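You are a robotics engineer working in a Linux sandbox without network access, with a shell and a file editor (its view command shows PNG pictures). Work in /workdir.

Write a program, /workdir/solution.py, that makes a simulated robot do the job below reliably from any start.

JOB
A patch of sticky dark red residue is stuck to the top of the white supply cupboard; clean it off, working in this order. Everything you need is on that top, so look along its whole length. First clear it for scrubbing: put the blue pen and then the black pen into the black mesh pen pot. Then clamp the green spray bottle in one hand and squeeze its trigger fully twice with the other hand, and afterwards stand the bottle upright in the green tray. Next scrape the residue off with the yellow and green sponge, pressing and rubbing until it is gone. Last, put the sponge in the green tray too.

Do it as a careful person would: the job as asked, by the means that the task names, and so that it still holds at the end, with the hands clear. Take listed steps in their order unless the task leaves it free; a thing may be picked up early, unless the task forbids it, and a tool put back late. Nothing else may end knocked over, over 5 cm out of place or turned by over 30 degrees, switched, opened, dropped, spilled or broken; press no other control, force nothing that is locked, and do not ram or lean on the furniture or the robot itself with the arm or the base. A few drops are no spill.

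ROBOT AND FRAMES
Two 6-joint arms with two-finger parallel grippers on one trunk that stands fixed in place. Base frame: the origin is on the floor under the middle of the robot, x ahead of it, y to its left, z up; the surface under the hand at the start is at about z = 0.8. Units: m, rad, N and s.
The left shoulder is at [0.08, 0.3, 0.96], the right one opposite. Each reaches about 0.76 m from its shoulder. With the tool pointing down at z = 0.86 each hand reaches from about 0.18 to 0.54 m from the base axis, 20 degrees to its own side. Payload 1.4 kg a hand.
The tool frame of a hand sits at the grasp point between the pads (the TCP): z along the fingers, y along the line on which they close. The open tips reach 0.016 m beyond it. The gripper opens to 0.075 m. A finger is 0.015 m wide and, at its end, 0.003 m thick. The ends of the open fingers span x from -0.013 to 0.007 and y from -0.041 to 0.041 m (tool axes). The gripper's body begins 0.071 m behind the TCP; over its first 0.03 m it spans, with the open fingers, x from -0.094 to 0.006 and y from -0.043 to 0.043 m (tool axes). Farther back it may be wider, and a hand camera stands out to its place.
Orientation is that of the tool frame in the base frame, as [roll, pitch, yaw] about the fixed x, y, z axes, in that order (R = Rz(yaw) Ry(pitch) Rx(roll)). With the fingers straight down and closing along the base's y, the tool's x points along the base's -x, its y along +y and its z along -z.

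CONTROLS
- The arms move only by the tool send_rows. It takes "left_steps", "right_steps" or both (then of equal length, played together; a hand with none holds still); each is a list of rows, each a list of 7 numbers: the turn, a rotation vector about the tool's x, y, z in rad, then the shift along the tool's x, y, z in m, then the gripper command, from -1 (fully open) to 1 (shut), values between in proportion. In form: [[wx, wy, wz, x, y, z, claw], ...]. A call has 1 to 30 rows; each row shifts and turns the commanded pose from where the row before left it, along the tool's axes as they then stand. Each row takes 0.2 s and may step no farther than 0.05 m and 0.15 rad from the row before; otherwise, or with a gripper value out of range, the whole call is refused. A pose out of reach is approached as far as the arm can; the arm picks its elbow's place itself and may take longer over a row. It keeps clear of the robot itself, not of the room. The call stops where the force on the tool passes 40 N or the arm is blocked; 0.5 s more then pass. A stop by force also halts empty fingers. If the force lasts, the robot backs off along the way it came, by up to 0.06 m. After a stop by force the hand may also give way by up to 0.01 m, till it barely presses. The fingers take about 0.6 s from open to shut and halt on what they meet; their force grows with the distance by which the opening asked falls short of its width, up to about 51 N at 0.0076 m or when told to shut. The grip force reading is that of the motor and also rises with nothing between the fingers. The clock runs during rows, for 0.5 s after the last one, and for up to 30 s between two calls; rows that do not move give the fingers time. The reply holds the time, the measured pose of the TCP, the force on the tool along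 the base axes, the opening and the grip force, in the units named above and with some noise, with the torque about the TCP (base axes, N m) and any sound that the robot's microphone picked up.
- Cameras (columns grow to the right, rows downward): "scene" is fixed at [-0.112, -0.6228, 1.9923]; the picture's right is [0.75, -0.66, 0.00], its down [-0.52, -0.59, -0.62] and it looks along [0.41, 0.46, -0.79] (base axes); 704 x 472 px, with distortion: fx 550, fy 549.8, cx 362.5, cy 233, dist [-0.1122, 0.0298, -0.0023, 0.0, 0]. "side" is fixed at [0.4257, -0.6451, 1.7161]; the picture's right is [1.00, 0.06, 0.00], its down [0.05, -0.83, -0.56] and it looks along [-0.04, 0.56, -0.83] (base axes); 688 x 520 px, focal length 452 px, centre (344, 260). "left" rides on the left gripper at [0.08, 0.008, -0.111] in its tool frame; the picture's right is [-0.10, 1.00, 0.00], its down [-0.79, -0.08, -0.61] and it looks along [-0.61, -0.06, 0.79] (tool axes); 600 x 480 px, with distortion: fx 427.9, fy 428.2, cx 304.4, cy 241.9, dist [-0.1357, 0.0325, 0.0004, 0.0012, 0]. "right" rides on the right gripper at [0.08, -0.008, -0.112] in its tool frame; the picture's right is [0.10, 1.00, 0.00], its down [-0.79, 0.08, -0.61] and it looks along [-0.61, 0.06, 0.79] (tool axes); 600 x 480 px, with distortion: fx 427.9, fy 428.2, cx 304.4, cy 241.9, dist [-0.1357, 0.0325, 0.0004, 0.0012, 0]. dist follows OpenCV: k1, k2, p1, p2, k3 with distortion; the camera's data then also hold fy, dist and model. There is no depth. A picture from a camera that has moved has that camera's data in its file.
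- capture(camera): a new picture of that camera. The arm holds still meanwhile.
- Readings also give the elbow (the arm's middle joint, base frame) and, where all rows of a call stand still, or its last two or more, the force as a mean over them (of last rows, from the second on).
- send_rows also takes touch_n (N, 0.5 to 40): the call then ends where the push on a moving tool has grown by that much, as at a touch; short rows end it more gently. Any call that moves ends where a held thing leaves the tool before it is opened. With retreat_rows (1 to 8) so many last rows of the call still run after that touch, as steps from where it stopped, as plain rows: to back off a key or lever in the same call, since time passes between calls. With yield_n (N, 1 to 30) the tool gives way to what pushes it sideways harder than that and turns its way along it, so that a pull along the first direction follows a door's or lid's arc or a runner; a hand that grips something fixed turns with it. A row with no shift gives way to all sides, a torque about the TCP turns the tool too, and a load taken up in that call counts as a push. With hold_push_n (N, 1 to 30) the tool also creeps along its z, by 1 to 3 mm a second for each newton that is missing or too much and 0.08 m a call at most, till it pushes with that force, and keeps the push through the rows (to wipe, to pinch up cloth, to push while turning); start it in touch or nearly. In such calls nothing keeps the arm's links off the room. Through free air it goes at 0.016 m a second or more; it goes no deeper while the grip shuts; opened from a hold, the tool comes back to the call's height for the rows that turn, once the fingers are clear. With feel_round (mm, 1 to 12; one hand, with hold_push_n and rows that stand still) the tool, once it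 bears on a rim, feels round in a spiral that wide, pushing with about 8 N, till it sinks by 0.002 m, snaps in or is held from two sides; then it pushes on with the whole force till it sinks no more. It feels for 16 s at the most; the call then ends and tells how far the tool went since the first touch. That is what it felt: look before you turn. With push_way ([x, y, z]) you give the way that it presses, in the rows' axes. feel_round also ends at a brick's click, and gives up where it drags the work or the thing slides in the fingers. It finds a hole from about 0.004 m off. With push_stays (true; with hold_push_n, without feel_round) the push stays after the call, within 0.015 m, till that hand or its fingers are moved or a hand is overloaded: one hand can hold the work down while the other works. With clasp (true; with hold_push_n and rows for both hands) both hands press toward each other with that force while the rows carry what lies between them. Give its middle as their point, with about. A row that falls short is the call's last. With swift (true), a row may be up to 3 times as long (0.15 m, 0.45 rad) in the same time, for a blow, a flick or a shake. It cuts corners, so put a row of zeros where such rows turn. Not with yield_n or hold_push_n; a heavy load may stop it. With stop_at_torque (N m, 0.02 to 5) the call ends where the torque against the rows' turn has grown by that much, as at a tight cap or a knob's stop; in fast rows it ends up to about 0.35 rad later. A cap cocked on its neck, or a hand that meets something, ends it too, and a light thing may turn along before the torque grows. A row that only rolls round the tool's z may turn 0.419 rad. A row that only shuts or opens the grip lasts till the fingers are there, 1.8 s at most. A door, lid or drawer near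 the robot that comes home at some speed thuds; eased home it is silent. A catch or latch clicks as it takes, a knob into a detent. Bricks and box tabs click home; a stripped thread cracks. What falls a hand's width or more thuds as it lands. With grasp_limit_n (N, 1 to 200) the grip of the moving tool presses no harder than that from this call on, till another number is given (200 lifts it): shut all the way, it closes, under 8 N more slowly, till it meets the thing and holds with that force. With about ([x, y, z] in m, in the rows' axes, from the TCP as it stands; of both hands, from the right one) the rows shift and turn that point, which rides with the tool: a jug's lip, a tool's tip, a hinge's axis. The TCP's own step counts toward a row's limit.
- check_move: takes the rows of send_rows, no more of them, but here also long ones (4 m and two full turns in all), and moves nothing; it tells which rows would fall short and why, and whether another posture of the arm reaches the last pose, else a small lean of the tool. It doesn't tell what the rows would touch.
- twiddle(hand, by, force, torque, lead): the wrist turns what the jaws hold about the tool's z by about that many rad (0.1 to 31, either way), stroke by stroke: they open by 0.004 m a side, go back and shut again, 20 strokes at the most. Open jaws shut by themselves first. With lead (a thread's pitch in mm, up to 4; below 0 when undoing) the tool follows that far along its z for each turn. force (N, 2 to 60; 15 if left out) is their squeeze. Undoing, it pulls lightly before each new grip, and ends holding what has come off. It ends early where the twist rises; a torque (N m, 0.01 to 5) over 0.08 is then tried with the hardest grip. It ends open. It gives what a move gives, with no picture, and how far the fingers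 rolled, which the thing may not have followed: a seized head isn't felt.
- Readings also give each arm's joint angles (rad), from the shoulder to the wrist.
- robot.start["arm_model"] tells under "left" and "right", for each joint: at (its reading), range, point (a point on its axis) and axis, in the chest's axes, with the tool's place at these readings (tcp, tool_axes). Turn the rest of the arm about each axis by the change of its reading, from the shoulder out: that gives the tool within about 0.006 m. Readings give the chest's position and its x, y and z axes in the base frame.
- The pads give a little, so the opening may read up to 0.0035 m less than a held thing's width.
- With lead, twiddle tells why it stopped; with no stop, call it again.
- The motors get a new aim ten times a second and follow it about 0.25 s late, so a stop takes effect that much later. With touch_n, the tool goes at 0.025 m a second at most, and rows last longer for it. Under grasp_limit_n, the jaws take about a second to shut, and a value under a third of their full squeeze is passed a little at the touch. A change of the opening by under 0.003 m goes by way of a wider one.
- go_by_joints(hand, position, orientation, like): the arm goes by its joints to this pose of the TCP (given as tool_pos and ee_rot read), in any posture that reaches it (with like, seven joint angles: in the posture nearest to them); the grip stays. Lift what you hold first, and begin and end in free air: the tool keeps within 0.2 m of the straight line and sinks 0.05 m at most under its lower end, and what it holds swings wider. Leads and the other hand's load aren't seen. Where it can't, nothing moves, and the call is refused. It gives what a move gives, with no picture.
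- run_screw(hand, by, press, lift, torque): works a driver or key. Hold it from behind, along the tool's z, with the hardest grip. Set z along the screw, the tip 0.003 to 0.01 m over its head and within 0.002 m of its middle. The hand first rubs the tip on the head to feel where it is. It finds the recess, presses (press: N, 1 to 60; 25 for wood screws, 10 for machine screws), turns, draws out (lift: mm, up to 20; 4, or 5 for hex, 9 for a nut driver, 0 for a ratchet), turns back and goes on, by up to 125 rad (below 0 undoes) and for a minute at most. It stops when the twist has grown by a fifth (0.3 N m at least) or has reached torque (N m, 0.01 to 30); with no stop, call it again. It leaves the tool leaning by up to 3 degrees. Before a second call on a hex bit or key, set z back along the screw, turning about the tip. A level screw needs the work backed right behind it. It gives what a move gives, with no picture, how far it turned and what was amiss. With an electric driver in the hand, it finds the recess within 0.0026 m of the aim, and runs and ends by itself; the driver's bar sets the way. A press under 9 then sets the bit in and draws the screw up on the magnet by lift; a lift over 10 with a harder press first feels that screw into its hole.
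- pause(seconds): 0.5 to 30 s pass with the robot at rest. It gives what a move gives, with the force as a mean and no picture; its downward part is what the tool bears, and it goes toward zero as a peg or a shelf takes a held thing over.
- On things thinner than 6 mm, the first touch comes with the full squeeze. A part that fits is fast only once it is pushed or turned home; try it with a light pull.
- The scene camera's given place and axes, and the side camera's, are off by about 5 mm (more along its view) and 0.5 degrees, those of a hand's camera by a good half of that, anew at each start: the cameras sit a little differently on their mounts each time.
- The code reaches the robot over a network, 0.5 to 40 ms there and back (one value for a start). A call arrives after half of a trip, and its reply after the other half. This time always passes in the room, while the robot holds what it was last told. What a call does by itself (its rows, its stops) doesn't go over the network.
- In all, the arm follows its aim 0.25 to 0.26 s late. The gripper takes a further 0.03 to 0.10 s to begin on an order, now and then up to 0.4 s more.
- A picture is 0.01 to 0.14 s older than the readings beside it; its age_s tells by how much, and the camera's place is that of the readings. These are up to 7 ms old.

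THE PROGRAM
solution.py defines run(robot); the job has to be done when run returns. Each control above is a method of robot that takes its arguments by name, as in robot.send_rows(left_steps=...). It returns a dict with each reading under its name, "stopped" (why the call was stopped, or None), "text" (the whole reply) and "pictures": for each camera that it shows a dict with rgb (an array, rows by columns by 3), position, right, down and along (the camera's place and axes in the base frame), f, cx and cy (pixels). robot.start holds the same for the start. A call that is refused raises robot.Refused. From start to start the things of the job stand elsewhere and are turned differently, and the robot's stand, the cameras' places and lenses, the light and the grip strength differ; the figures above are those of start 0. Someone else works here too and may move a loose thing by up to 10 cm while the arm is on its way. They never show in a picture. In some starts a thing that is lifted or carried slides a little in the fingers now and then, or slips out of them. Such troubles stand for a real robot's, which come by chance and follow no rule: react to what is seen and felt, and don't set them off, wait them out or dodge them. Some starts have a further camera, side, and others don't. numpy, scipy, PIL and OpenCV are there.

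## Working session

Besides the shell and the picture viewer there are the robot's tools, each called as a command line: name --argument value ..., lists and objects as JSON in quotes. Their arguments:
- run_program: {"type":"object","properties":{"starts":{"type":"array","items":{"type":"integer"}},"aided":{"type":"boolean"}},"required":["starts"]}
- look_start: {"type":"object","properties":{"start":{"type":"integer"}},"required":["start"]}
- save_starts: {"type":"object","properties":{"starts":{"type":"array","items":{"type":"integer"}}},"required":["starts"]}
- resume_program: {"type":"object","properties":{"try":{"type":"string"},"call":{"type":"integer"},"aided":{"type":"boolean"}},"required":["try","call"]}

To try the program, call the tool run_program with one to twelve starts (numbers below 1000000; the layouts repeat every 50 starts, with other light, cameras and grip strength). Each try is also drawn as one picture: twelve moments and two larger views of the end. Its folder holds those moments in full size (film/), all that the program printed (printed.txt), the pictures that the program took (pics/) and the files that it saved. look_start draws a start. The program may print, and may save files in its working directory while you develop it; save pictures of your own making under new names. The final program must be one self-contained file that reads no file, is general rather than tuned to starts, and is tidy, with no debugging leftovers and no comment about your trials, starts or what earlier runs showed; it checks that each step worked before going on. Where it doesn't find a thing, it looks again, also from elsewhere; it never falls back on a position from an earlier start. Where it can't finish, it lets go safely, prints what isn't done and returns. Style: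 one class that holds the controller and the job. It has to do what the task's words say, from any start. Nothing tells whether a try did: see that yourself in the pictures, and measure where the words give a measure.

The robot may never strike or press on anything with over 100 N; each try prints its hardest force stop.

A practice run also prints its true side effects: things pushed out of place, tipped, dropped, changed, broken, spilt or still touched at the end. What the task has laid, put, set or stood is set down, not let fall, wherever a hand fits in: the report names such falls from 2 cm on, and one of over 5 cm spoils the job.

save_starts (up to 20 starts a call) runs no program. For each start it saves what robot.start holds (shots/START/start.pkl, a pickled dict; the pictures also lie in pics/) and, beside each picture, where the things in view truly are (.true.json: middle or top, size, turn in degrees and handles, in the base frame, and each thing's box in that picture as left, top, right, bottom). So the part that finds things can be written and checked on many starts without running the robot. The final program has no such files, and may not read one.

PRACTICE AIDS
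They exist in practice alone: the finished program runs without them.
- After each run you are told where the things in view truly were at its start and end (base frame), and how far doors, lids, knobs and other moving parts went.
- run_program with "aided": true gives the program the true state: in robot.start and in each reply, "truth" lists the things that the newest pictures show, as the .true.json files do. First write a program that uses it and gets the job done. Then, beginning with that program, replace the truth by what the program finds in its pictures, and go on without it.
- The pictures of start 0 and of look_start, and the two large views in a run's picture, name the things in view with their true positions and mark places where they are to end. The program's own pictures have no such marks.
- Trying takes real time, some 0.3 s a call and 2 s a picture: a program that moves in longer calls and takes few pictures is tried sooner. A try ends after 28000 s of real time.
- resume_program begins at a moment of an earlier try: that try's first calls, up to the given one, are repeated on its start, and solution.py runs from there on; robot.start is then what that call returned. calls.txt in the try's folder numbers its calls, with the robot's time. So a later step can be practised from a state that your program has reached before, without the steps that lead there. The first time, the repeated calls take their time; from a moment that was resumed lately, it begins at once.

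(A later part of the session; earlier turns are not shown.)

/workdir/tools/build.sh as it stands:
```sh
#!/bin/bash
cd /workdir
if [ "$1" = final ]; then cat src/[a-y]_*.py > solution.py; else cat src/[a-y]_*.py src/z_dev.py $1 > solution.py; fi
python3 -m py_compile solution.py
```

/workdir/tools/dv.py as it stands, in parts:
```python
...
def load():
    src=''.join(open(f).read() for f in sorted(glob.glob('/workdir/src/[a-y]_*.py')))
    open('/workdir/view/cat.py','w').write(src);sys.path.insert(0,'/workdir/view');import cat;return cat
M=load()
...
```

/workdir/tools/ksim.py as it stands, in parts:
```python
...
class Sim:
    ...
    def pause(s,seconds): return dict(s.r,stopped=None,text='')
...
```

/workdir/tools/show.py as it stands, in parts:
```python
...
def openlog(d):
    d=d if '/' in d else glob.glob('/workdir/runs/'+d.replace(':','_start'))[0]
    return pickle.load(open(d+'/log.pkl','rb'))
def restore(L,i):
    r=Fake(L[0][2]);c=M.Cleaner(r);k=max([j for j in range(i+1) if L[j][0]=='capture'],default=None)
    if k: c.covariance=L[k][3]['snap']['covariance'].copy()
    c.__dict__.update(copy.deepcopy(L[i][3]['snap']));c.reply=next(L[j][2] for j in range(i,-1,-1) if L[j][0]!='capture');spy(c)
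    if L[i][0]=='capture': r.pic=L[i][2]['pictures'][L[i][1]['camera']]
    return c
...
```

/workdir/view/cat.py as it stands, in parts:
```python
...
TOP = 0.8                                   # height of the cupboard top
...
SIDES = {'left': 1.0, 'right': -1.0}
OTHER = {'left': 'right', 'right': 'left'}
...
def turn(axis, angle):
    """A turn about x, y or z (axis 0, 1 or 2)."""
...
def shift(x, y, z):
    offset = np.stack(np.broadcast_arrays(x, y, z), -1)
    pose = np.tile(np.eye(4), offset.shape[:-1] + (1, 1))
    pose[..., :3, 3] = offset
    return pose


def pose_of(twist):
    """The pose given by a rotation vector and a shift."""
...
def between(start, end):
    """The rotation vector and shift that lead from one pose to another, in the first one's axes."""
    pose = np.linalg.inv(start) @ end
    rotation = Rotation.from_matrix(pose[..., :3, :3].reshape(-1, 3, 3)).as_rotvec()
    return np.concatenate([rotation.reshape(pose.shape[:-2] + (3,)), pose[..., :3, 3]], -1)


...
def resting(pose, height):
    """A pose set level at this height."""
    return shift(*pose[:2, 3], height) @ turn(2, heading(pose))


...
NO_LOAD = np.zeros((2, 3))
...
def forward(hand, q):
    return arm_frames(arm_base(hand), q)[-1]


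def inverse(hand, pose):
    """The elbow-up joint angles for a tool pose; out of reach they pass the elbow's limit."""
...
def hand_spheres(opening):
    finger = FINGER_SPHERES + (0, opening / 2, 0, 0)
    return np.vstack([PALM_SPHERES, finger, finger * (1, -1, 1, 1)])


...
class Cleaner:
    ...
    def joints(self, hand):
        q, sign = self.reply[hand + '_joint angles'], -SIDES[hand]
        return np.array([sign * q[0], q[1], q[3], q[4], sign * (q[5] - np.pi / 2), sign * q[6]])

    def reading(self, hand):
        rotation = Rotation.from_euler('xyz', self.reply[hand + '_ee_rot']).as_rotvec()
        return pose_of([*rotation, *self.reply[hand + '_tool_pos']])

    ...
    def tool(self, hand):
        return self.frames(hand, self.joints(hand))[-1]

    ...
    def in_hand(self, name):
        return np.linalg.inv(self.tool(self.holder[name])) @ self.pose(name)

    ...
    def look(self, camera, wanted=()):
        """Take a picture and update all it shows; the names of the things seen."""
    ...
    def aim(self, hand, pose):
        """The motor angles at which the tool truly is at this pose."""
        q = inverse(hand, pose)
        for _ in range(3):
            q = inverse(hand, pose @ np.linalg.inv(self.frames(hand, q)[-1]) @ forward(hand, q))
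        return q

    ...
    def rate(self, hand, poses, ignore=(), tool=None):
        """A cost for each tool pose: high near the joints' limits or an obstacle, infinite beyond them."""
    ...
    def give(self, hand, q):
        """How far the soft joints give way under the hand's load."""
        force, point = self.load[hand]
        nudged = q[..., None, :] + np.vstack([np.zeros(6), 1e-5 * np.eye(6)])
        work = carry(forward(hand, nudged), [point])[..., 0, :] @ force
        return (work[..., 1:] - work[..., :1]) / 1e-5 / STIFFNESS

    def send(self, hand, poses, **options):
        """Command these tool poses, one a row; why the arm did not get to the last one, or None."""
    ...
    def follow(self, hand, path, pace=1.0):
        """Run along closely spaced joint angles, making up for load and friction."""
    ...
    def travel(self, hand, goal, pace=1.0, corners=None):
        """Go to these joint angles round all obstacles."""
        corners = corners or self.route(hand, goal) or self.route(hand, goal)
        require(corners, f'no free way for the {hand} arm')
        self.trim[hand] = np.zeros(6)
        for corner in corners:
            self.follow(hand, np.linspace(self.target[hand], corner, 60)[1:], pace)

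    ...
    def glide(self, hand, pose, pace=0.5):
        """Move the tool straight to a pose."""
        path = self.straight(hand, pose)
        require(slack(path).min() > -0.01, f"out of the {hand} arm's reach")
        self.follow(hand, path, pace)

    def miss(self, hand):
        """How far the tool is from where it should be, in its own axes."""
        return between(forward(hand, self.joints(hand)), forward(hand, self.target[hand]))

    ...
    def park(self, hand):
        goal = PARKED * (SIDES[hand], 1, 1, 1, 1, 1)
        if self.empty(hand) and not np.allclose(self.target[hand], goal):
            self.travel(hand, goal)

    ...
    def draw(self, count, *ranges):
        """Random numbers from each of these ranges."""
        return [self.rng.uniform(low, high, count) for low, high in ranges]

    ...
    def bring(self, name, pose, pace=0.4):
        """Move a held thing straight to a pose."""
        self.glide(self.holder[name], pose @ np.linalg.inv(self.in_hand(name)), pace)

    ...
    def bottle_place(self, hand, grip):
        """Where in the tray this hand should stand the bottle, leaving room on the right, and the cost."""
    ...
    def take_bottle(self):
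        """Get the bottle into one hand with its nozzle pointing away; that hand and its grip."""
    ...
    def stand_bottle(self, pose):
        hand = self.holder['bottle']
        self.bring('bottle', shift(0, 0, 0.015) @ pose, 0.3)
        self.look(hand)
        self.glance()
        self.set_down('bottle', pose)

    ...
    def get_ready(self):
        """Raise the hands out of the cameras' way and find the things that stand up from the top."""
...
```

```bash
cd /workdir; cat > /tmp/x_block.py <<'EOF'
def _main(c):
    c.get_ready()
    hand='left'
    out=[]
    for pitch in (0.45,1.0):
        x,y,yaw=c.draw(3000,(0.38,0.6),(-0.2,0.3),(-0.8,0.5))
        poses=shift(x,y,TOP+0.01+0.012*np.sin(pitch))@turn(2,yaw)@turn(1,np.pi/2+pitch)@turn(2,np.pi*0)
        best=None
        for flip in (0,np.pi):
            P=poses@turn(2,flip)
            cost=c.rate(hand,P,('top',),hand_spheres(0.0))+c.rate(hand,shift(0,0,0.04)@P,(),hand_spheres(0.0))
            if best is None or cost.min()<best[0]: best=(cost.min(),P[cost.argmin()])
        print('pitch',pitch,best[0],best[1][:3,3])
        if not np.isfinite(best[0]): continue
        pose=best[1];c.opening[hand]=0.02
        c.travel(hand,c.aim(hand,shift(0,0,0.04)@pose))
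        for n,tiny in ((3,0),(10,0),(6,0.0005)):
            c.load[hand]=NO_LOAD
            c.glide(hand,shift(0,0,0.02)@pose);c.glide(hand,shift(0,0,-0.012)@pose)
            q=c.target[hand].copy()
            for f in np.arange(4,33,2.0):
                c.load[hand]=(np.array((0,0,-f)),np.zeros(3))
                P=forward(hand,q+c.give(hand,q))
                st=c.send(hand,[P])
                e=between(c.command[hand],c.reading(hand));jl=c.joints(hand)-inverse(hand,c.command[hand])
                line='pitch %.2f n %d f %d lag %.0f %.3f'%(pitch,n,f,1e3*np.linalg.norm(e[3:]),np.linalg.norm(e[:3]))+str(np.round(jl[1:4],3))+str(np.round(c.reply[hand+'_ft_force']))
                if st: print(line,'SINGLE',st[:60]);break
                t0=c.reply['time']
                st=c.send(hand,[shift(0,0,-tiny*(k+1))@P for k in range(n)])
                if st: print(line,'MULTI',st[:60],round(c.reply['time']-t0,2));break
            else: print(line,'none')
            c.load[hand]=NO_LOAD
            c.target[hand]=c.joints(hand)
            c.command[hand]=c.command[hand]
            c.reply=c.robot.pause(seconds=0.5)
            c.follow(hand,q[None],0.5)
            c.glide(hand,shift(0,0,0.04)@pose)
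            c.reply=c.robot.go_by_joints(hand=hand,position=c.reply[hand+'_tool_pos'],orientation=c.reply[hand+'_ee_rot'],like=c.reply[hand+'_joint angles']) if 0 else c.reply
            print('   miss after',np.round(1e3*c.miss(hand)))
EOF
tools/build.sh /tmp/x_block.py; cat > /tmp/t25.py <<'EOF'
import sys;sys.path.insert(0,'/workdir/tools')
from show import *
for d in sorted(glob.glob('runs/017_*')+glob.glob('runs/018_*')+glob.glob('runs/019_*')+glob.glob('runs/021_*')):
    try: L=pickle.load(open(d+'/log.pkl','rb'))
    except Exception: continue
    for i,(n,kw,rep,note) in enumerate(L):
        if n=='send_rows' and note['fn'][1:3]==['grip','lift_pen']:
            h=next(k[:-6] for k in kw if k.endswith('_steps'));c=restore(L,i)
            T=c.tool(h);tip=(T@M.shift(0,0,.016))[2,3]
            nxt=L[i+1][2]
            j=next(j for j in range(i,len(L)) if L[j][0]=='capture')
            name=next(iter(L[j][3]['snap']['holder']),None);tz=np.nan
            if name:
                c2=restore(L,j);c2.look(L[j][1]['camera']);tr=[t for t in L[j][2].get('truth',[]) if name.split()[0] in t['name']]
            print(d[5:],i,h[0],'tip %.1f'%(1e3*(tip-.8)),'miss %.1f'%(1e3*(M.forward(h,c.joints(h))-M.forward(h,c.target[h]))[2,3]),'op %.1f -> %.1f'%(1e3*rep[h+'_opening'],1e3*nxt[h+'_opening']),'gf %.0f'%rep[h+'_grasp_force'],'Fz %.1f'%rep[h+'_ft_force'][2],'rise %.1f'%(1e3*(rep[h+'_tool_pos'][2]-L[i-2][2][h+'_tool_pos'][2])),name,'tilt %.2f'%np.arccos(-T[2,2]))
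EOF
OMP_NUM_THREADS=1 python3 /tmp/t25.py 2>&1 | tail -90
```

```text
019_start10 23 l tip 1.4 miss 0.9 op 11.3 -> 11.3 gf 22 Fz 3.2 rise -0.5 blue pen tilt 0.15
019_start10 49 l tip -3.5 miss -0.1 op 8.8 -> 8.8 gf 24 Fz -0.7 rise -3.8 black pen tilt 0.04
019_start11 24 l tip 0.4 miss 0.4 op 11.3 -> 11.3 gf 22 Fz 0.6 rise -0.7 blue pen tilt 0.02
019_start11 47 l tip -0.2 miss -1.0 op 11.3 -> 11.3 gf 22 Fz 1.9 rise -1.9 blue pen tilt 0.17
019_start11 73 l tip 2.3 miss 2.0 op 11.1 -> 11.1 gf 22 Fz 2.1 rise -1.1 black pen tilt 0.08
019_start12 31 l tip 2.4 miss 2.1 op 10.9 -> 10.9 gf 25 Fz 3.6 rise 0.2 blue pen tilt 0.13
019_start12 56 l tip 3.2 miss 2.1 op 11.2 -> 11.2 gf 22 Fz 1.2 rise -0.1 black pen tilt 0.18
019_start12 77 l tip 2.6 miss 2.4 op 11.2 -> 11.2 gf 24 Fz 4.6 rise -0.5 black pen tilt 0.15
019_start13 23 l tip 1.2 miss 1.8 op 11.0 -> 11.0 gf 24 Fz 1.6 rise -3.3 blue pen tilt 0.19
019_start13 49 l tip 5.4 miss 6.1 op 11.2 -> 11.2 gf 22 Fz 3.3 rise -0.2 black pen tilt 0.47
019_start14 23 l tip 0.6 miss 0.8 op 11.6 -> 11.6 gf 23 Fz 3.1 rise -0.1 blue pen tilt 0.15
019_start14 49 l tip 3.4 miss 1.1 op 10.9 -> 10.9 gf 24 Fz 1.3 rise -1.3 black pen tilt 0.12
019_start15 23 l tip 1.2 miss 1.4 op 11.4 -> 11.3 gf 22 Fz 1.3 rise -1.4 blue pen tilt 0.08
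019_start15 50 l tip 0.2 miss 2.2 op 11.4 -> 11.4 gf 22 Fz 2.9 rise -0.7 black pen tilt 0.08
019_start16 34 l tip 2.8 miss 3.7 op 8.7 -> 8.7 gf 39 Fz 2.2 rise -0.1 blue pen tilt 0.09
019_start16 65 r tip 1.8 miss 2.1 op 8.0 -> 8.0 gf 41 Fz 1.7 rise -0.9 black pen tilt 0.24
019_start16 87 l tip 2.7 miss 2.0 op 11.7 -> 11.7 gf 21 Fz 3.3 rise 0.0 black pen tilt 0.15
019_start17 23 l tip 2.7 miss 2.3 op 8.7 -> 8.7 gf 32 Fz 1.7 rise -1.9 blue pen tilt 0.06
019_start17 44 l tip 2.4 miss 3.0 op 11.2 -> 11.2 gf 22 Fz 1.8 rise -0.1 blue pen tilt 0.06
019_start17 72 l tip 3.8 miss 4.1 op 11.3 -> 10.9 gf 23 Fz 3.3 rise -0.1 black pen tilt 0.41
019_start4 24 l tip 1.3 miss 1.6 op 8.4 -> 8.4 gf 26 Fz 3.6 rise 0.0 blue pen tilt 0.08
019_start4 51 l tip 1.8 miss 2.0 op 11.2 -> 11.2 gf 22 Fz 3.3 rise -0.2 black pen tilt 0.03
019_start4 71 l tip 4.0 miss 3.2 op 8.6 -> 8.6 gf 37 Fz 2.8 rise 0.0 black pen tilt 0.05
019_start5 28 l tip 1.6 miss 2.4 op 8.3 -> 8.3 gf 22 Fz 6.2 rise 0.1 blue pen tilt 0.14
019_start5 54 l tip 3.5 miss 4.0 op 10.7 -> 10.7 gf 26 Fz 2.7 rise -1.1 black pen tilt 0.21
019_start6 23 l tip 0.3 miss 0.3 op 11.2 -> 11.2 gf 21 Fz 1.5 rise -2.8 blue pen tilt 0.01
019_start6 50 l tip 4.3 miss 2.0 op 8.2 -> 8.2 gf 40 Fz 1.3 rise -0.3 black pen tilt 0.51
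019_start9 24 l tip 1.9 miss 1.8 op 8.2 -> 8.2 gf 38 Fz 0.9 rise -0.7 blue pen tilt 0.01
019_start9 50 l tip 4.1 miss 2.6 op 11.1 -> 11.1 gf 23 Fz 2.3 rise -0.7 black pen tilt 0.14
021_start18 24 l tip 0.6 miss 1.2 op 11.0 -> 11.0 gf 22 Fz 1.0 rise -1.0 blue pen tilt 0.17
021_start18 62 l tip 0.4 miss 0.2 op 9.2 -> 9.2 gf 26 Fz 2.2 rise -1.6 black pen tilt 0.13
021_start18 84 l tip 2.0 miss 0.8 op 12.1 -> 12.1 gf 22 Fz 2.7 rise -0.6 black pen tilt 0.00
021_start19 33 l tip 0.8 miss -0.2 op 12.3 -> 12.2 gf 20 Fz 0.9 rise -4.3 blue pen tilt 0.02
021_start19 60 l tip 2.2 miss 2.1 op 8.5 -> 8.5 gf 37 Fz 2.2 rise -1.0 black pen tilt 0.13
021_start20 35 l tip 1.6 miss 2.2 op 11.7 -> 11.7 gf 22 Fz 4.4 rise -0.6 blue pen tilt 0.18
021_start20 61 l tip 5.8 miss 5.6 op 11.6 -> 11.2 gf 22 Fz 2.2 rise -0.3 black pen tilt 0.12
021_start21 23 l tip 0.1 miss 0.0 op 11.2 -> 11.2 gf 24 Fz 1.4 rise -4.2 blue pen tilt 0.19
021_start21 53 l tip -0.9 miss -1.1 op 11.3 -> 11.3 gf 21 Fz 2.6 rise -2.8 black pen tilt 0.05
021_start22 24 l tip 3.1 miss 3.9 op 7.9 -> 7.9 gf 44 Fz 2.1 rise -0.9 blue pen tilt 0.13
021_start22 51 l tip 5.9 miss 5.9 op 11.0 -> 11.0 gf 24 Fz 0.9 rise 0.3 black pen tilt 0.26
021_start23 24 l tip -0.9 miss -0.4 op 11.2 -> 11.2 gf 23 Fz 0.8 rise -0.8 blue pen tilt 0.01
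021_start23 49 l tip 1.5 miss 1.6 op 8.7 -> 8.7 gf 27 Fz 2.4 rise -0.1 black pen tilt 0.25
021_start23 69 l tip 0.8 miss 0.3 op 8.6 -> 8.5 gf 36 Fz 3.5 rise -0.2 black pen tilt 0.13
021_start24 23 l tip -0.3 miss 0.6 op 11.2 -> 11.2 gf 25 Fz 1.9 rise -0.2 blue pen tilt 0.15
021_start24 51 l tip 1.3 miss 1.8 op 8.1 -> 8.1 gf 27 Fz 1.0 rise -1.8 black pen tilt 0.21
021_start25 23 l tip -0.5 miss -0.3 op 11.4 -> 11.4 gf 22 Fz 1.5 rise -1.6 blue pen tilt 0.12
021_start25 50 l tip 4.0 miss 3.8 op 10.6 -> 10.6 gf 23 Fz 2.4 rise -0.6 black pen tilt 0.73
021_start25 83 l tip 2.1 miss 2.0 op 11.3 -> 11.2 gf 22 Fz 3.1 rise -0.2 black pen tilt 0.14
021_start26 38 l tip 0.6 miss 0.9 op 11.3 -> 11.2 gf 24 Fz 1.7 rise -0.9 blue pen tilt 0.10
021_start26 57 l tip -0.5 miss 0.5 op 11.4 -> 11.4 gf 23 Fz 1.5 rise -0.2 blue pen tilt 0.17
021_start26 84 l tip 2.0 miss 1.6 op 8.3 -> 8.3 gf 30 Fz 1.9 rise -0.9 black pen tilt 0.18
021_start27 23 l tip 1.2 miss 2.3 op 8.6 -> 0.1 gf 25 Fz 1.8 rise -1.0 None tilt 0.04
021_start27 40 l tip 1.8 miss 2.4 op 8.3 -> 0.1 gf 35 Fz 3.8 rise 0.0 None tilt 0.03
021_start27 55 l tip 1.4 miss 1.9 op 8.5 -> 8.5 gf 28 Fz 3.1 rise 0.0 blue pen tilt 0.05
021_start27 81 l tip 5.5 miss 4.9 op 8.3 -> 8.3 gf 27 Fz 2.1 rise -0.1 black pen tilt 0.49
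021_start27 100 l tip 3.6 miss 3.6 op 8.4 -> 8.4 gf 23 Fz 1.3 rise -1.3 black pen tilt 0.21
021_start28 24 l tip 1.5 miss 1.6 op 11.1 -> 11.1 gf 22 Fz 3.2 rise 0.0 blue pen tilt 0.09
021_start28 49 l tip 4.0 miss 3.4 op 10.6 -> 10.6 gf 25 Fz 4.1 rise -0.7 black pen tilt 0.07
021_start29 23 l tip 2.7 miss 1.9 op 11.2 -> 11.2 gf 24 Fz 5.0 rise -0.1 blue pen tilt 0.15
021_start29 49 l tip 4.4 miss 2.5 op 8.7 -> 8.7 gf 37 Fz 3.0 rise -0.1 black pen tilt 0.15
```

run_program --starts '[1]' --aided true

```text
start 1: the program ran to its end; ended at 145 s after 100 calls; force stops 0; side effects: none; picture: runs/024_start1/film.png
truly, at the start (base frame, m): pen middle [0.505, 0.249, 0.805], turned 124.0 degrees; pen pot middle [0.685, 0.29, 0.849], turned 67.0 degrees; pen middle [0.417, 0.156, 0.805], turned -71.0 degrees; small spray bottle middle [0.413, -0.024, 0.912], turned 176.0 degrees; small spray bottle trigger middle [0.444, -0.026, 0.98], turned to -0.0 degrees (shut 0.0, open 20.0); returns tray top [0.638, 0.034, 0.803], turned 5.0 degrees; sponge middle [0.413, -0.388, 0.816]; returns tray middle [0.638, 0.034, 0.825], turned -175.0 degrees; whiteboard wiper middle [0.62, -0.35, 0.814], turned -180.0 degrees; packed tray middle [0.476, 0.55, 0.755], turned -90.0 degrees; right supply cupboard door middle [0.325, -0.249, 0.541], turned to 0.0 degrees (shut 0.0, open 108.0); left supply cupboard door middle [0.325, 0.149, 0.541], turned to 0.0 degrees (shut 0.0, open 108.0)
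truly, at the end (base frame, m): pen middle [0.505, 0.249, 0.805], turned 124.0 degrees; pen pot middle [0.685, 0.29, 0.849], turned 67.0 degrees; pen middle [0.417, 0.156, 0.805], turned -71.0 degrees; small spray bottle middle [0.413, -0.024, 0.912], turned 176.0 degrees; small spray bottle trigger middle [0.444, -0.026, 0.98], turned to -0.0 degrees (shut 0.0, open 20.0); returns tray top [0.638, 0.034, 0.803], turned 5.0 degrees; sponge middle [0.413, -0.388, 0.816]; returns tray middle [0.638, 0.034, 0.825], turned -175.0 degrees; left supply cupboard door middle [0.325, 0.149, 0.541], turned to 0.0 degrees (shut 0.0, open 108.0); whiteboard wiper middle [0.62, -0.35, 0.814], turned -180.0 degrees
truly, parts that move: small spray bottle trigger turns from 0 (shut) to 20 (open) degrees: -0 at the start, -0 to -0 on the way, -0 at the end; right supply cupboard door turns from 0 (shut) to 108 (open) degrees: 0 at the start, 0 to 0 on the way, 0 at the end; left supply cupboard door turns from 0 (shut) to 108 (open) degrees: 0 at the start, 0 to 0 on the way, 0 at the end
pitch 0.45 inf [ 0.42493407 -0.18472523  0.81521959]
pitch 1.0 0.0 [0.48222442 0.07357846 0.82009765]
pitch 1.00 n 3 f 30 lag 0 0.000[ 0.002 -0.     0.001][-2. -0.  6.] SINGLE stopped in row 1 (left hand): the arm was blocked (hand on s
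   miss after [ 11. -56. -13. -17.  -3. -12.]
pitch 1.00 n 10 f 24 lag 133 0.389[-0.159 -0.082 -0.148][-5.  4. 33.] MULTI stopped in row 2 (left hand): the arm was blocked (hand on s 0.8
   miss after [ 11. -64. -18. -19.  -1. -13.]
pitch 1.00 n 6 f 24 lag 131 0.377[-0.159 -0.089 -0.129][-2.  1. 32.] MULTI stopped in row 3 (left hand): the arm was blocked (hand on s 1.1
   miss after [ 12. -54. -12. -17.  -1. -10.]
cpu 14
```

```bash
cd /workdir; cat > /tmp/t26.py <<'EOF'
import sys;sys.path.insert(0,'/workdir/tools')
from show import *
from scipy.spatial.transform import Rotation as R
def rd(rep,h): return M.pose_of([*R.from_euler('xyz',rep[h+'_ee_rot']).as_rotvec(),*rep[h+'_tool_pos']])
def jq(rep,h):
    q,s=rep[h+'_joint angles'],-M.SIDES[h];return np.array([s*q[0],q[1],q[3],q[4],s*(q[5]-np.pi/2),s*q[6]])
L=openlog(sys.argv[1]);a,b=map(int,sys.argv[2:4]);prev=L[0][2]
for i,(n,kw,rep,note) in enumerate(L):
    if n=='send_rows' and a<=i<=b:
        h=next(k[:-6] for k in kw if k.endswith('_steps'));C=C0=note['snap']['command'][h]
        for r in kw[h+'_steps']: C=C@M.pose_of(r[:6])
        e=(C-rd(rep,h))[:3,3];an=np.linalg.norm(M.between(C,rd(rep,h))[:3])
        print(i,h[0],len(kw[h+'_steps']),'e%.0f a%.3f'%(1e3*np.linalg.norm(e),an),(jq(rep,h)-M.inverse(h,C)).round(3),np.round(rep[h+'_ft_force']),'z %.3f'%rd(rep,h)[2,3],'dt %.2f'%(rep['time']-prev['time']),(rep['stopped'] or '')[:150])
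    prev=rep if 'time' in rep else prev
EOF
OMP_NUM_THREADS=1 python3 /tmp/t26.py 024:1 25 75
```

```text
25 l 1 e82 a0.230 [ 0.001 -0.095 -0.049 -0.085 -0.008  0.   ] [-1.  0. 17.] z 0.817 dt 0.70 
26 l 3 e82 a0.228 [ 0.001 -0.095 -0.049 -0.085 -0.01  -0.002] [-2.  0. 17.] z 0.817 dt 1.10 
27 l 1 e93 a0.265 [-0.003 -0.106 -0.057 -0.103 -0.012 -0.002] [-1.  1. 20.] z 0.816 dt 0.70 
28 l 3 e93 a0.265 [-0.003 -0.106 -0.056 -0.103 -0.012 -0.002] [-1. -1. 19.] z 0.816 dt 1.20 
29 l 1 e103 a0.299 [-0.003 -0.116 -0.063 -0.119 -0.014 -0.002] [-4.  3. 22.] z 0.815 dt 0.70 
30 l 3 e104 a0.299 [-0.001 -0.116 -0.063 -0.119 -0.012 -0.002] [-4.  3. 21.] z 0.815 dt 1.10 
31 l 1 e114 a0.331 [-0.001 -0.127 -0.069 -0.135 -0.014 -0.002] [-3.  2. 22.] z 0.814 dt 0.70 
32 l 3 e114 a0.331 [-0.001 -0.127 -0.069 -0.135 -0.014 -0.002] [-3.  2. 23.] z 0.814 dt 1.10 
33 l 1 e123 a0.365 [-0.003 -0.139 -0.072 -0.153 -0.016 -0.004] [-4.  2. 24.] z 0.813 dt 0.80 
34 l 3 e123 a0.363 [-0.003 -0.139 -0.072 -0.153 -0.016 -0.003] [-3.  2. 24.] z 0.813 dt 1.10 
35 l 1 e131 a0.393 [-0.003 -0.146 -0.08  -0.169 -0.018 -0.003] [-2.  2. 25.] z 0.810 dt 0.70 
36 l 3 e131 a0.392 [-0.001 -0.144 -0.08  -0.169 -0.018 -0.003] [-2.  2. 26.] z 0.809 dt 1.20 
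37 l 1 e140 a0.426 [-0.001 -0.152 -0.084 -0.189 -0.018 -0.003] [-3.  3. 26.] z 0.807 dt 0.70 
38 l 3 e140 a0.426 [-0.003 -0.152 -0.084 -0.189 -0.018 -0.003] [-2.  1. 25.] z 0.807 dt 1.10 
39 l 1 e151 a0.461 [-0.003 -0.162 -0.094 -0.203 -0.02  -0.003] [ 1. -1. 28.] z 0.806 dt 0.70 
40 l 3 e151 a0.461 [-0.003 -0.162 -0.094 -0.203 -0.02  -0.003] [-1. -0. 28.] z 0.806 dt 1.20 
41 l 1 e161 a0.496 [-0.001 -0.171 -0.103 -0.219 -0.02  -0.001] [-4.  3. 30.] z 0.806 dt 0.80 
42 l 3 e161 a0.496 [-0.001 -0.171 -0.103 -0.219 -0.022 -0.003] [-4.  2. 30.] z 0.806 dt 1.10 
43 l 1 e187 a0.579 [ 0.001 -0.204 -0.112 -0.259 -0.027 -0.007] [-2. -0.  6.] z 0.819 dt 1.00 stopped in row 1 (left hand): the arm was blocked (hand on something outside); the commanded pose is now the measured one
45 l 3 e14 a0.014 [ 0.002 -0.031 -0.005  0.026  0.007 -0.003] [-6.  5.  9.] z 0.818 dt 1.20 
46 l 5 e24 a0.063 [0.004 0.039 0.007 0.016 0.007 0.003] [ 0.  0. -2.] z 0.840 dt 1.50 
47 l 4 e8 a0.031 [ 0.002  0.01  -0.003  0.024  0.007  0.004] [0. 1. 2.] z 0.829 dt 1.40 
48 l 4 e16 a0.024 [ 0.001 -0.036 -0.02   0.078  0.007  0.006] [-2.  0. 14.] z 0.818 dt 1.30 
49 l 1 e31 a0.043 [-0.001 -0.053 -0.028  0.039  0.     0.008] [-4.  2. 16.] z 0.818 dt 0.70 
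50 l 10 e31 a0.044 [-0.001 -0.053 -0.028  0.039  0.     0.008] [-5.  3. 15.] z 0.818 dt 2.50 
51 l 1 e42 a0.081 [ 0.001 -0.065 -0.035  0.019 -0.001  0.008] [-2.  2. 17.] z 0.817 dt 0.80 
52 l 10 e42 a0.081 [ 0.001 -0.065 -0.033  0.019 -0.001  0.008] [-3.  2. 18.] z 0.817 dt 2.50 
53 l 1 e53 a0.120 [-0.003 -0.078 -0.036 -0.004 -0.004  0.008] [-7.  4. 19.] z 0.817 dt 0.70 
54 l 10 e53 a0.118 [ 0.001 -0.078 -0.036 -0.004 -0.001  0.008] [-5.  3. 19.] z 0.817 dt 2.50 
55 l 1 e64 a0.156 [-0.001 -0.09  -0.041 -0.025 -0.005  0.007] [-3.  2. 21.] z 0.816 dt 0.80 
56 l 10 e64 a0.156 [-0.001 -0.09  -0.041 -0.025 -0.005  0.007] [-3.  4. 20.] z 0.816 dt 2.50 
57 l 1 e76 a0.191 [ 0.001 -0.102 -0.049 -0.043 -0.005  0.007] [-4.  1. 22.] z 0.816 dt 0.70 
58 l 10 e76 a0.191 [ 0.001 -0.102 -0.049 -0.043 -0.005  0.007] [-3.  1. 23.] z 0.816 dt 2.50 
59 l 1 e87 a0.228 [ 0.001 -0.113 -0.056 -0.061 -0.007  0.007] [-4.  2. 25.] z 0.815 dt 0.70 
60 l 10 e87 a0.228 [ 0.001 -0.113 -0.056 -0.061 -0.007  0.007] [-4.  2. 24.] z 0.815 dt 2.60 
61 l 1 e96 a0.261 [ 0.001 -0.122 -0.063 -0.077 -0.007  0.009] [-5.  2. 25.] z 0.814 dt 0.70 
62 l 10 e96 a0.261 [ 0.001 -0.122 -0.063 -0.077 -0.009  0.009] [-4.  3. 25.] z 0.813 dt 2.50 
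63 l 1 e102 a0.282 [ 0.001 -0.126 -0.065 -0.092 -0.009  0.009] [-4.  2. 26.] z 0.808 dt 0.80 
64 l 10 e102 a0.282 [ 0.001 -0.126 -0.065 -0.092 -0.009  0.009] [-4.  3. 26.] z 0.808 dt 2.50 
65 l 1 e112 a0.312 [ 0.001 -0.134 -0.076 -0.102 -0.011  0.008] [-5.  2. 26.] z 0.808 dt 0.70 
66 l 10 e112 a0.312 [-0.001 -0.134 -0.076 -0.102 -0.011  0.006] [-4.  2. 28.] z 0.808 dt 2.50 
67 l 1 e123 a0.349 [-0.001 -0.146 -0.082 -0.122 -0.013  0.008] [-1.  1. 29.] z 0.807 dt 0.80 
68 l 10 e123 a0.349 [-0.001 -0.146 -0.082 -0.122 -0.013  0.008] [-3.  1. 29.] z 0.807 dt 2.50 
69 l 1 e133 a0.389 [-0.003 -0.159 -0.082 -0.148 -0.014  0.008] [-5.  4. 33.] z 0.807 dt 0.80 
70 l 10 e149 a0.440 [ 0.001 -0.178 -0.087 -0.173 -0.018  0.004] [0. 1. 4.] z 0.819 dt 0.80 stopped in row 2 (left hand): the arm was blocked (hand on something outside); the commanded pose is now the measured one
72 l 3 e14 a0.023 [ 0.002 -0.038  0.001  0.057  0.007  0.009] [-8.  5. 10.] z 0.818 dt 1.20 
73 l 5 e26 a0.073 [-0.     0.043  0.007  0.021  0.007  0.009] [-0.  0. -2.] z 0.838 dt 1.50 
74 l 4 e9 a0.039 [-0.     0.01  -0.007  0.034  0.007  0.006] [0. 1. 2.] z 0.829 dt 1.30 
75 l 4 e17 a0.037 [ 0.001 -0.036 -0.023  0.094  0.007  0.006] [-2.  1. 15.] z 0.818 dt 1.40 
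```

```bash
cd /workdir; export OMP_NUM_THREADS=1; python3 /tmp/t26.py 021:21 78 156 | cut -c1-150; python3 tools/show.py 021:21 100 130 | cut -c1-200
```

```text
78 l 3 e3 a0.006 [ 0.002 -0.015  0.016 -0.007 -0.002 -0.001] [-4.  1. -1.] z 1.042 dt 2.00 
79 l 6 e7 a0.017 [ 0.001 -0.012 -0.007  0.005  0.002  0.005] [0. 1. 2.] z 1.030 dt 1.70 
81 l 3 e6 a0.015 [ 0.001 -0.011 -0.005  0.002  0.002  0.003] [1. 0. 1.] z 1.029 dt 2.10 
82 l 9 e41 a0.132 [ 0.002  0.04   0.032  0.048 -0.049 -0.003] [-0.  0. -7.] z 1.059 dt 2.40 
84 l 23 e53 a0.167 [0.003 0.043 0.028 0.097 0.011 0.008] [ 2. -0. -4.] z 1.069 dt 6.00 
85 l 3 e62 a0.182 [-0.001  0.041  0.049  0.092  0.005  0.001] [ 2. -1. -8.] z 1.062 dt 1.20 
87 r 21 e5 a0.009 [-0.005 -0.018 -0.004  0.021  0.003  0.004] [ 1. -0.  2.] z 0.986 dt 5.20 
89 r 5 e4 a0.010 [-0.003 -0.012  0.012 -0.012 -0.005  0.006] [-3. -4.  1.] z 0.984 dt 2.10 
91 r 3 e4 a0.008 [-0.005 -0.013  0.007  0.    -0.011  0.007] [-2. -3.  1.] z 0.985 dt 1.60 
92 r 3 e3 a0.007 [-0.002 -0.013  0.007  0.011 -0.005  0.001] [-2. -2.  1.] z 0.983 dt 1.10 
93 r 5 e4 a0.009 [-0.006 -0.009  0.009 -0.01  -0.005  0.004] [-4. -3.  1.] z 0.982 dt 1.60 
95 r 3 e4 a0.018 [-0.003 -0.008  0.005 -0.01  -0.014  0.012] [-2. -2.  2.] z 0.983 dt 1.90 
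96 r 3 e7 a0.016 [-0.013 -0.008  0.005 -0.008 -0.003  0.011] [-2. -2.  2.] z 0.983 dt 1.30 
97 r 3 e4 a0.020 [-0.003 -0.008  0.005 -0.01  -0.016  0.018] [-3. -1.  0.] z 0.983 dt 1.40 
98 r 3 e5 a0.011 [-0.008 -0.006  0.004 -0.005 -0.002  0.005] [-2. -2.  1.] z 0.982 dt 1.50 
99 r 6 e5 a0.013 [ 0.006  0.013 -0.009  0.01   0.006 -0.004] [ 3.  2. -1.] z 0.976 dt 1.80 
100 r 21 e5 a0.008 [ 0.004  0.005  0.013 -0.01   0.     0.006] [ 2.  0. -2.] z 1.157 dt 4.70 
104 l 6 e52 a0.162 [-0.003  0.02   0.047  0.094 -0.001  0.004] [ -5.   4. -11.] z 1.119 dt 4.00 
105 l 16 e55 a0.159 [-0.004  0.019  0.053  0.086  0.013  0.009] [-8.  4. -9.] z 1.124 dt 3.70 
108 l 9 e93 a0.266 [-0.006  0.073  0.025  0.167 -0.001 -0.007] [-2.  1. -2.] z 1.047 dt 4.10 stopped in row 9 (left hand): the arm was blocked; the co
110 r 3 e5 a0.007 [ 0.004  0.005  0.011 -0.01   0.     0.006] [ 1. -0.  0.] z 1.158 dt 1.20 
111 l 8 e45 a0.111 [-0.004  0.009  0.067  0.034 -0.001  0.003] [-4.  1. -9.] z 1.107 dt 2.20 
115 l 6 e38 a0.110 [ 0.001 -0.001  0.055  0.057  0.01  -0.   ] [ -8.   5. -12.] z 1.149 dt 4.10 
116 l 6 e97 a0.285 [-0.002  0.033  0.088  0.163 -0.008 -0.012] [ 1. -1. -1.] z 1.104 dt 2.30 stopped in row 6 (left hand): the arm was blocked; the co
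118 r 3 e5 a0.007 [ 0.004  0.005  0.011 -0.01   0.     0.006] [-0. -1.  0.] z 1.158 dt 1.20 
122 l 9 e88 a0.239 [ 0.002  0.04   0.081  0.115  0.005 -0.003] [ 0.  1. -4.] z 1.112 dt 5.00 stopped in row 9 (left hand): the arm was blocked; the co
124 r 3 e5 a0.007 [ 0.006  0.005  0.011 -0.01   0.     0.006] [-0. -0.  0.] z 1.158 dt 1.10 
128 l 8 e66 a0.186 [-0.     0.009  0.083  0.093 -0.002  0.002] [ 1. -0. -3.] z 1.121 dt 4.70 stopped in row 8 (left hand): the arm was blocked; the co
130 r 3 e5 a0.008 [ 0.006  0.005  0.011 -0.01   0.     0.006] [-1. -0.  1.] z 1.158 dt 1.10 
134 l 6 e81 a0.222 [-0.006  0.038  0.079  0.104 -0.008  0.004] [ 0. -0. -2.] z 1.105 dt 4.40 stopped in row 6 (left hand): the arm was blocked; the co
136 r 3 e5 a0.007 [ 0.007  0.005  0.011 -0.01   0.002  0.006] [-1. -1.  0.] z 1.158 dt 1.20 
140 l 8 e83 a0.228 [-0.006  0.042  0.071  0.115 -0.009  0.004] [ 1.  0. -3.] z 1.116 dt 4.30 stopped in row 8 (left hand): the arm was blocked; the co
142 r 3 e5 a0.008 [ 0.006  0.005  0.011 -0.01   0.     0.006] [-0.  0. -0.] z 1.158 dt 1.10 
146 l 8 e16 a0.028 [-0.004 -0.014  0.061 -0.019 -0.009  0.004] [ -8.   4. -11.] z 1.169 dt 4.30 
147 l 5 e79 a0.222 [-0.001  0.038  0.068  0.115  0.001  0.007] [ 1. -0. -4.] z 1.118 dt 2.10 stopped in row 5 (left hand): the arm was blocked; the co
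149 r 3 e5 a0.008 [ 0.006  0.005  0.011 -0.01   0.     0.006] [-1. -0.  1.] z 1.158 dt 1.10 
153 l 8 e61 a0.176 [-0.002  0.009  0.073  0.095  0.003  0.002] [ 1. -0. -3.] z 1.124 dt 4.80 stopped in row 8 (left hand): the arm was blocked; the co
155 r 3 e5 a0.008 [ 0.006  0.005  0.011 -0.01   0.     0.006] [ 0.  0. -0.] z 1.158 dt 1.10 
156 l 11 e24 a0.041 [-0.001 -0.002  0.084 -0.066 -0.029 -0.018] [10. -4.  0.] z 1.169 dt 3.60 
100 r 21 travel<park<squeeze<attempt<work t196 [ 0.16  -0.548  1.153] miss [ 0 -1 -2] op 0.0748 gf 0 F [ 2  0 -2] 
101 PIC left stow_bottle<attempt<work :: bot* -13 0 4 
102 PIC scene glance<check_tray<stow_bottle<attempt<work :: tra -9 5 -0 | bot* -12 1 3 | spo -8 1 1 | pot -12 7 0 
103 PIC side glance<check_tray<stow_bottle<attempt<work :: tra -9 5 -0 | bot* -12 3 0 | spo -8 0 1 | pot -12 7 0 
104 l 6 glide<bring<stow_bottle<attempt<work t200 [0.437 0.051 1.089] miss [-1 -1  4] op 0.0238 gf 54 F [ -5   4 -11] 
105 l 16 glide<bring<stow_bottle<attempt<work t204 [0.612 0.055 1.094] miss [-1  0  9] op 0.0238 gf 54 F [-8  4 -9] 
106 PIC scene glance<stow_bottle<attempt<work :: tra -9 5 -0 | bot* -11 3 1 | spo -8 0 1 
107 PIC side glance<stow_bottle<attempt<work :: tra -9 4 -0 | spo -8 0 1 | pot -12 7 0 UNSEEN
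108 l 9 glide<bring<stand_bottle<stow_bottle<attempt t208 [0.61  0.056 1.015] miss [ -1  -1 -13] op 0.0235 gf 54 F [-2  1 -2] stopped in row 9 (left hand): the arm was blocked; the commanded pose 
109 l 0 recover<attempt<work t209 [0.61  0.056 1.014] miss [ 0  0 -1] op 0.0237 gf 54 F [-2  0 -2] 
110 r 3 grip<recover<attempt<work t210 [ 0.161 -0.547  1.154] miss [ 0 -1 -1] op 0.0748 gf 0 F [1 0 0] 
111 l 8 glide<back_off<recover<attempt<work t212 [0.616 0.053 1.074] miss [ 3 -2 19] op 0.0237 gf 54 F [-4  1 -9] 
112 PIC left stow_bottle<attempt<work :: bot* -12 3 -0 t2/2 
113 PIC scene glance<check_tray<stow_bottle<attempt<work :: tra -9 5 -0 | bot* -11 3 -0 t2/2 | spo -8 0 1 
114 PIC side glance<check_tray<stow_bottle<attempt<work :: tra -9 4 -0 | spo -8 0 1 | pot -12 7 0 UNSEEN
115 l 6 glide<bring<stow_bottle<attempt<work t216 [0.624 0.049 1.116] miss [ 0  0 29] op 0.0237 gf 54 F [ -8   5 -12] 
116 l 6 glide<bring<stow_bottle<attempt<work t219 [0.622 0.064 1.072] miss [ -6   3 -17] op 0.0237 gf 54 F [ 1 -1 -1] stopped in row 6 (left hand): the arm was blocked; the commanded pose 
117 l 0 recover<attempt<work t220 [0.622 0.064 1.072] miss [0 0 0] op 0.0237 gf 54 F [ 1 -1 -3] 
118 r 3 grip<recover<attempt<work t221 [ 0.161 -0.547  1.154] miss [ 0 -1 -1] op 0.0748 gf 0 F [ 0 -1  0] 
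119 PIC left stow_bottle<attempt<work :: bot* -11 4 0 t3/3 
120 PIC scene glance<check_tray<stow_bottle<attempt<work :: tra -9 5 -0 | bot* -11 4 -0 t3/3 | spo -8 0 1 
121 PIC side glance<check_tray<stow_bottle<attempt<work :: tra -9 5 -0 | spo -8 0 1 | pot -11 7 0 UNSEEN
122 l 9 glide<bring<stow_bottle<attempt<work t226 [0.611 0.068 1.081] miss [-1  0 -7] op 0.0237 gf 54 F [ 0  1 -4] stopped in row 9 (left hand): the arm was blocked; the commanded pose 
123 l 0 recover<attempt<work t227 [0.611 0.068 1.081] miss [0 0 0] op 0.0237 gf 54 F [ 2 -1 -2] 
124 r 3 grip<recover<attempt<work t228 [ 0.161 -0.547  1.154] miss [ 1 -1 -1] op 0.0748 gf 0 F [0 0 0] 
125 PIC left stow_bottle<attempt<work :: bot* -12 3 0 
126 PIC scene glance<check_tray<stow_bottle<attempt<work :: tra -9 5 -0 | bot* -11 3 1 | spo -8 0 1 
127 PIC side glance<check_tray<stow_bottle<attempt<work :: tra -9 5 -0 | spo -8 0 1 | pot -11 7 0 UNSEEN
128 l 8 glide<bring<stow_bottle<attempt<work t233 [0.608 0.069 1.09 ] miss [-4  2  2] op 0.0237 gf 54 F [ 1  0 -3] stopped in row 8 (left hand): the arm was blocked; the commanded pose 
129 l 0 recover<attempt<work t234 [0.608 0.069 1.089] miss [ 0  0 -1] op 0.0237 gf 54 F [ 1  0 -2] 
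```

```bash
cd /workdir; cat > /tmp/x_block.py <<'EOF'
def _main(c):
    c.get_ready()
    hand,grip=c.take_bottle()
    c.park(OTHER[hand])
    c.squeezes=2
    spot,cost=c.bottle_place(hand,grip)
    c.bring('bottle', resting(c.pose('bottle'), TOP + 0.075))
    high=shift(0,0,0.075)@spot
    c.bring('bottle', high)
    def lag(tag,st,cmd):
        e=between(cmd,c.reading(hand));jl=c.joints(hand)-inverse(hand,cmd)
        print(tag,'e%.0f a%.3f'%(1e3*np.linalg.norm(e[3:]),np.linalg.norm(e[:3])),np.round(jl[1:4],3),'miss %.0f'%(1e3*(c.reading(hand)-forward(hand,c.target[hand]))[2,3]),np.round(c.reply[hand+'_ft_force']),'STOP' if st else '')
    def joints_to(P):
        c.reply=c.robot.go_by_joints(hand=hand,position=list(P[:3,3]),orientation=list(Rotation.from_matrix(P[:3,:3]).as_euler('xyz')),like=c.reply[hand+'_joint angles'])
        c.command[hand]=P
        return c.reply['stopped']
    real=c.send
    for tilt in (0.12,0.25):
      for mode in ('plain','zeros','relax','single','three','joints','touch'):
        got=[]
        c.send=lambda h,poses,**o:(got.append(poses),None)[1]
        tool=high@np.linalg.inv(c.in_hand('bottle'))
        low=shift(0,0,-0.035)@tool
        low=low@turn(1,tilt*(1 if (low@turn(1,0.1))[2,2]>low[2,2] else -1))
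        c.glide(hand,low,0.3)
        c.send=real;poses=list(got[0]);q=c.target[hand].copy();st=None;t0=c.reply['time']
        if mode=='zeros': poses+=[poses[-1]]*5
        if mode=='relax': poses+=[forward(hand,q+0.9*c.give(hand,q))]
        if mode=='joints': st=joints_to(poses[-1]);last=poses[-1]
        else:
            n={'single':1,'three':3}.get(mode,30)
            for k in range(0,len(poses),n):
                last=poses[k:k+n][-1];st=c.send(hand,poses[k:k+n],**({'touch_n':20} if mode=='touch' else {}))
                if st: break
        c.target[hand]=q
        lag('%.2f %s n%d t%.1f '%(tilt,mode,len(poses),c.reply['time']-t0)+(st or '')[:40],st,last)
        if st:
            P=forward(hand,q+c.give(hand,q));t0=c.reply['time'];st=joints_to(P);lag('    resync t%.1f'%(c.reply['time']-t0),st,P)
        try: c.bring('bottle',high)
        except RuntimeError as e: print('   up:',e)
        lag('    up',None,c.command[hand])
    c.stand_bottle(spot)
EOF
tools/build.sh /tmp/x_block.py
```

```text
(no output)
```

run_program --starts '[21]' --aided true

```text
start 21: the program crashed; ended at 76 s after 31 calls; force stops 0; side effects: spray is still touched; picture: runs/025_start21/film.png
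truly, at the start (base frame, m): pen middle [0.519, 0.281, 0.805], turned -178.0 degrees; pen pot middle [0.687, 0.256, 0.849], turned -105.0 degrees; pen middle [0.451, 0.198, 0.805], turned -159.0 degrees; small spray bottle middle [0.467, 0.039, 0.912], turned 94.0 degrees; small spray bottle trigger middle [0.468, 0.008, 0.98], turned to -0.0 degrees (shut 0.0, open 20.0); returns tray top [0.62, -0.01, 0.803], turned 0.0 degrees; sponge middle [0.392, -0.299, 0.816]; returns tray middle [0.62, -0.01, 0.825], turned 180.0 degrees; whiteboard wiper middle [0.62, -0.35, 0.814], turned -180.0 degrees; packed tray middle [0.476, 0.55, 0.755], turned -90.0 degrees; right supply cupboard door middle [0.325, -0.249, 0.541], turned to 0.0 degrees (shut 0.0, open 108.0); left supply cupboard door middle [0.325, 0.149, 0.541], turned to 0.0 degrees (shut 0.0, open 108.0)
truly, at the end (base frame, m): pen middle [0.519, 0.281, 0.805], turned -178.0 degrees; pen pot middle [0.687, 0.256, 0.849], turned -105.0 degrees; pen middle [0.451, 0.198, 0.805], turned -159.0 degrees; small spray bottle middle [0.64, 0.049, 0.915], turned 157.0 degrees; small spray bottle trigger middle [0.668, 0.037, 0.983], turned to -0.0 degrees (shut 0.0, open 20.0); returns tray top [0.62, -0.01, 0.803], turned 0.0 degrees; sponge middle [0.392, -0.299, 0.816]; returns tray middle [0.62, -0.01, 0.825], turned 180.0 degrees
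truly, parts that move: small spray bottle trigger turns from 0 (shut) to 20 (open) degrees: -0 at the start, -0 to -0 on the way, -0 at the end; right supply cupboard door turns from 0 (shut) to 108 (open) degrees: 0 at the start, 0 to 0 on the way, 0 at the end; left supply cupboard door turns from 0 (shut) to 108 (open) degrees: 0 at the start, 0 to 0 on the way, 0 at the end
^^^^^^^^^^^^^^^^^^^^^^^^^^^^
  File "solution.py", line 1601, in g
    snap=_cp.deepcopy({k: v for k, v in c.__dict__.items() if k not in ('robot', 'reply', 'look', 'view') and (k != 'covariance' or name == 'capture')}))
         ~~~~~~~~~~~~^^^^^^^^^^^^^^^^^^^^^^^^^^^^^^^^^^^^^^^^^^^^^^^^^^^^^^^^^^^^^^^^^^^^^^^^^^^^^^^^^^^^^^^^^^^^^^^^^^^^^^^^^^^^^^^^^^^^^^^^^^^^^^^^^^^
    y = copier(x, memo)
    y[deepcopy(key, memo)] = deepcopy(value, memo)
                             ~~~~~~~~^^^^^^^^^^^^^
    y = copier(x, memo)
    return type(x)(x.__func__, deepcopy(x.__self__, memo))
                               ~~~~~~~~^^^^^^^^^^^^^^^^^^
    y = _reconstruct(x, memo, *rv)
    state = deepcopy(state, memo)
    y = copier(x, memo)
    y[deepcopy(key, memo)] = deepcopy(value, memo)
                             ~~~~~~~~^^^^^^^^^^^^^
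    y = _reconstruct(x, memo, *rv)
    if hasattr(y, '__setstate__'):
       ~~~~~~~^^^^^^^^^^^^^^^^^^^
  File "solution.py", line 1594, in __getattr__
    f = getattr(s._r, name)
                ^^^^
  File "solution.py", line 1594, in __getattr__
    f = getattr(s._r, name)
                ^^^^
  File "solution.py", line 1594, in __getattr__
    f = getattr(s._r, name)
                ^^^^
  [Previous line repeated 980 more times]
RecursionError: maximum recursion depth exceeded
```

```bash
cd /workdir; sed -i "s/if k not in ('robot', 'reply', 'look', 'view')/if k not in ('robot', 'reply', 'look', 'view', 'send')/" src/z_dev.py; tools/build.sh /tmp/x_block.py
```

```text
(no output)
```

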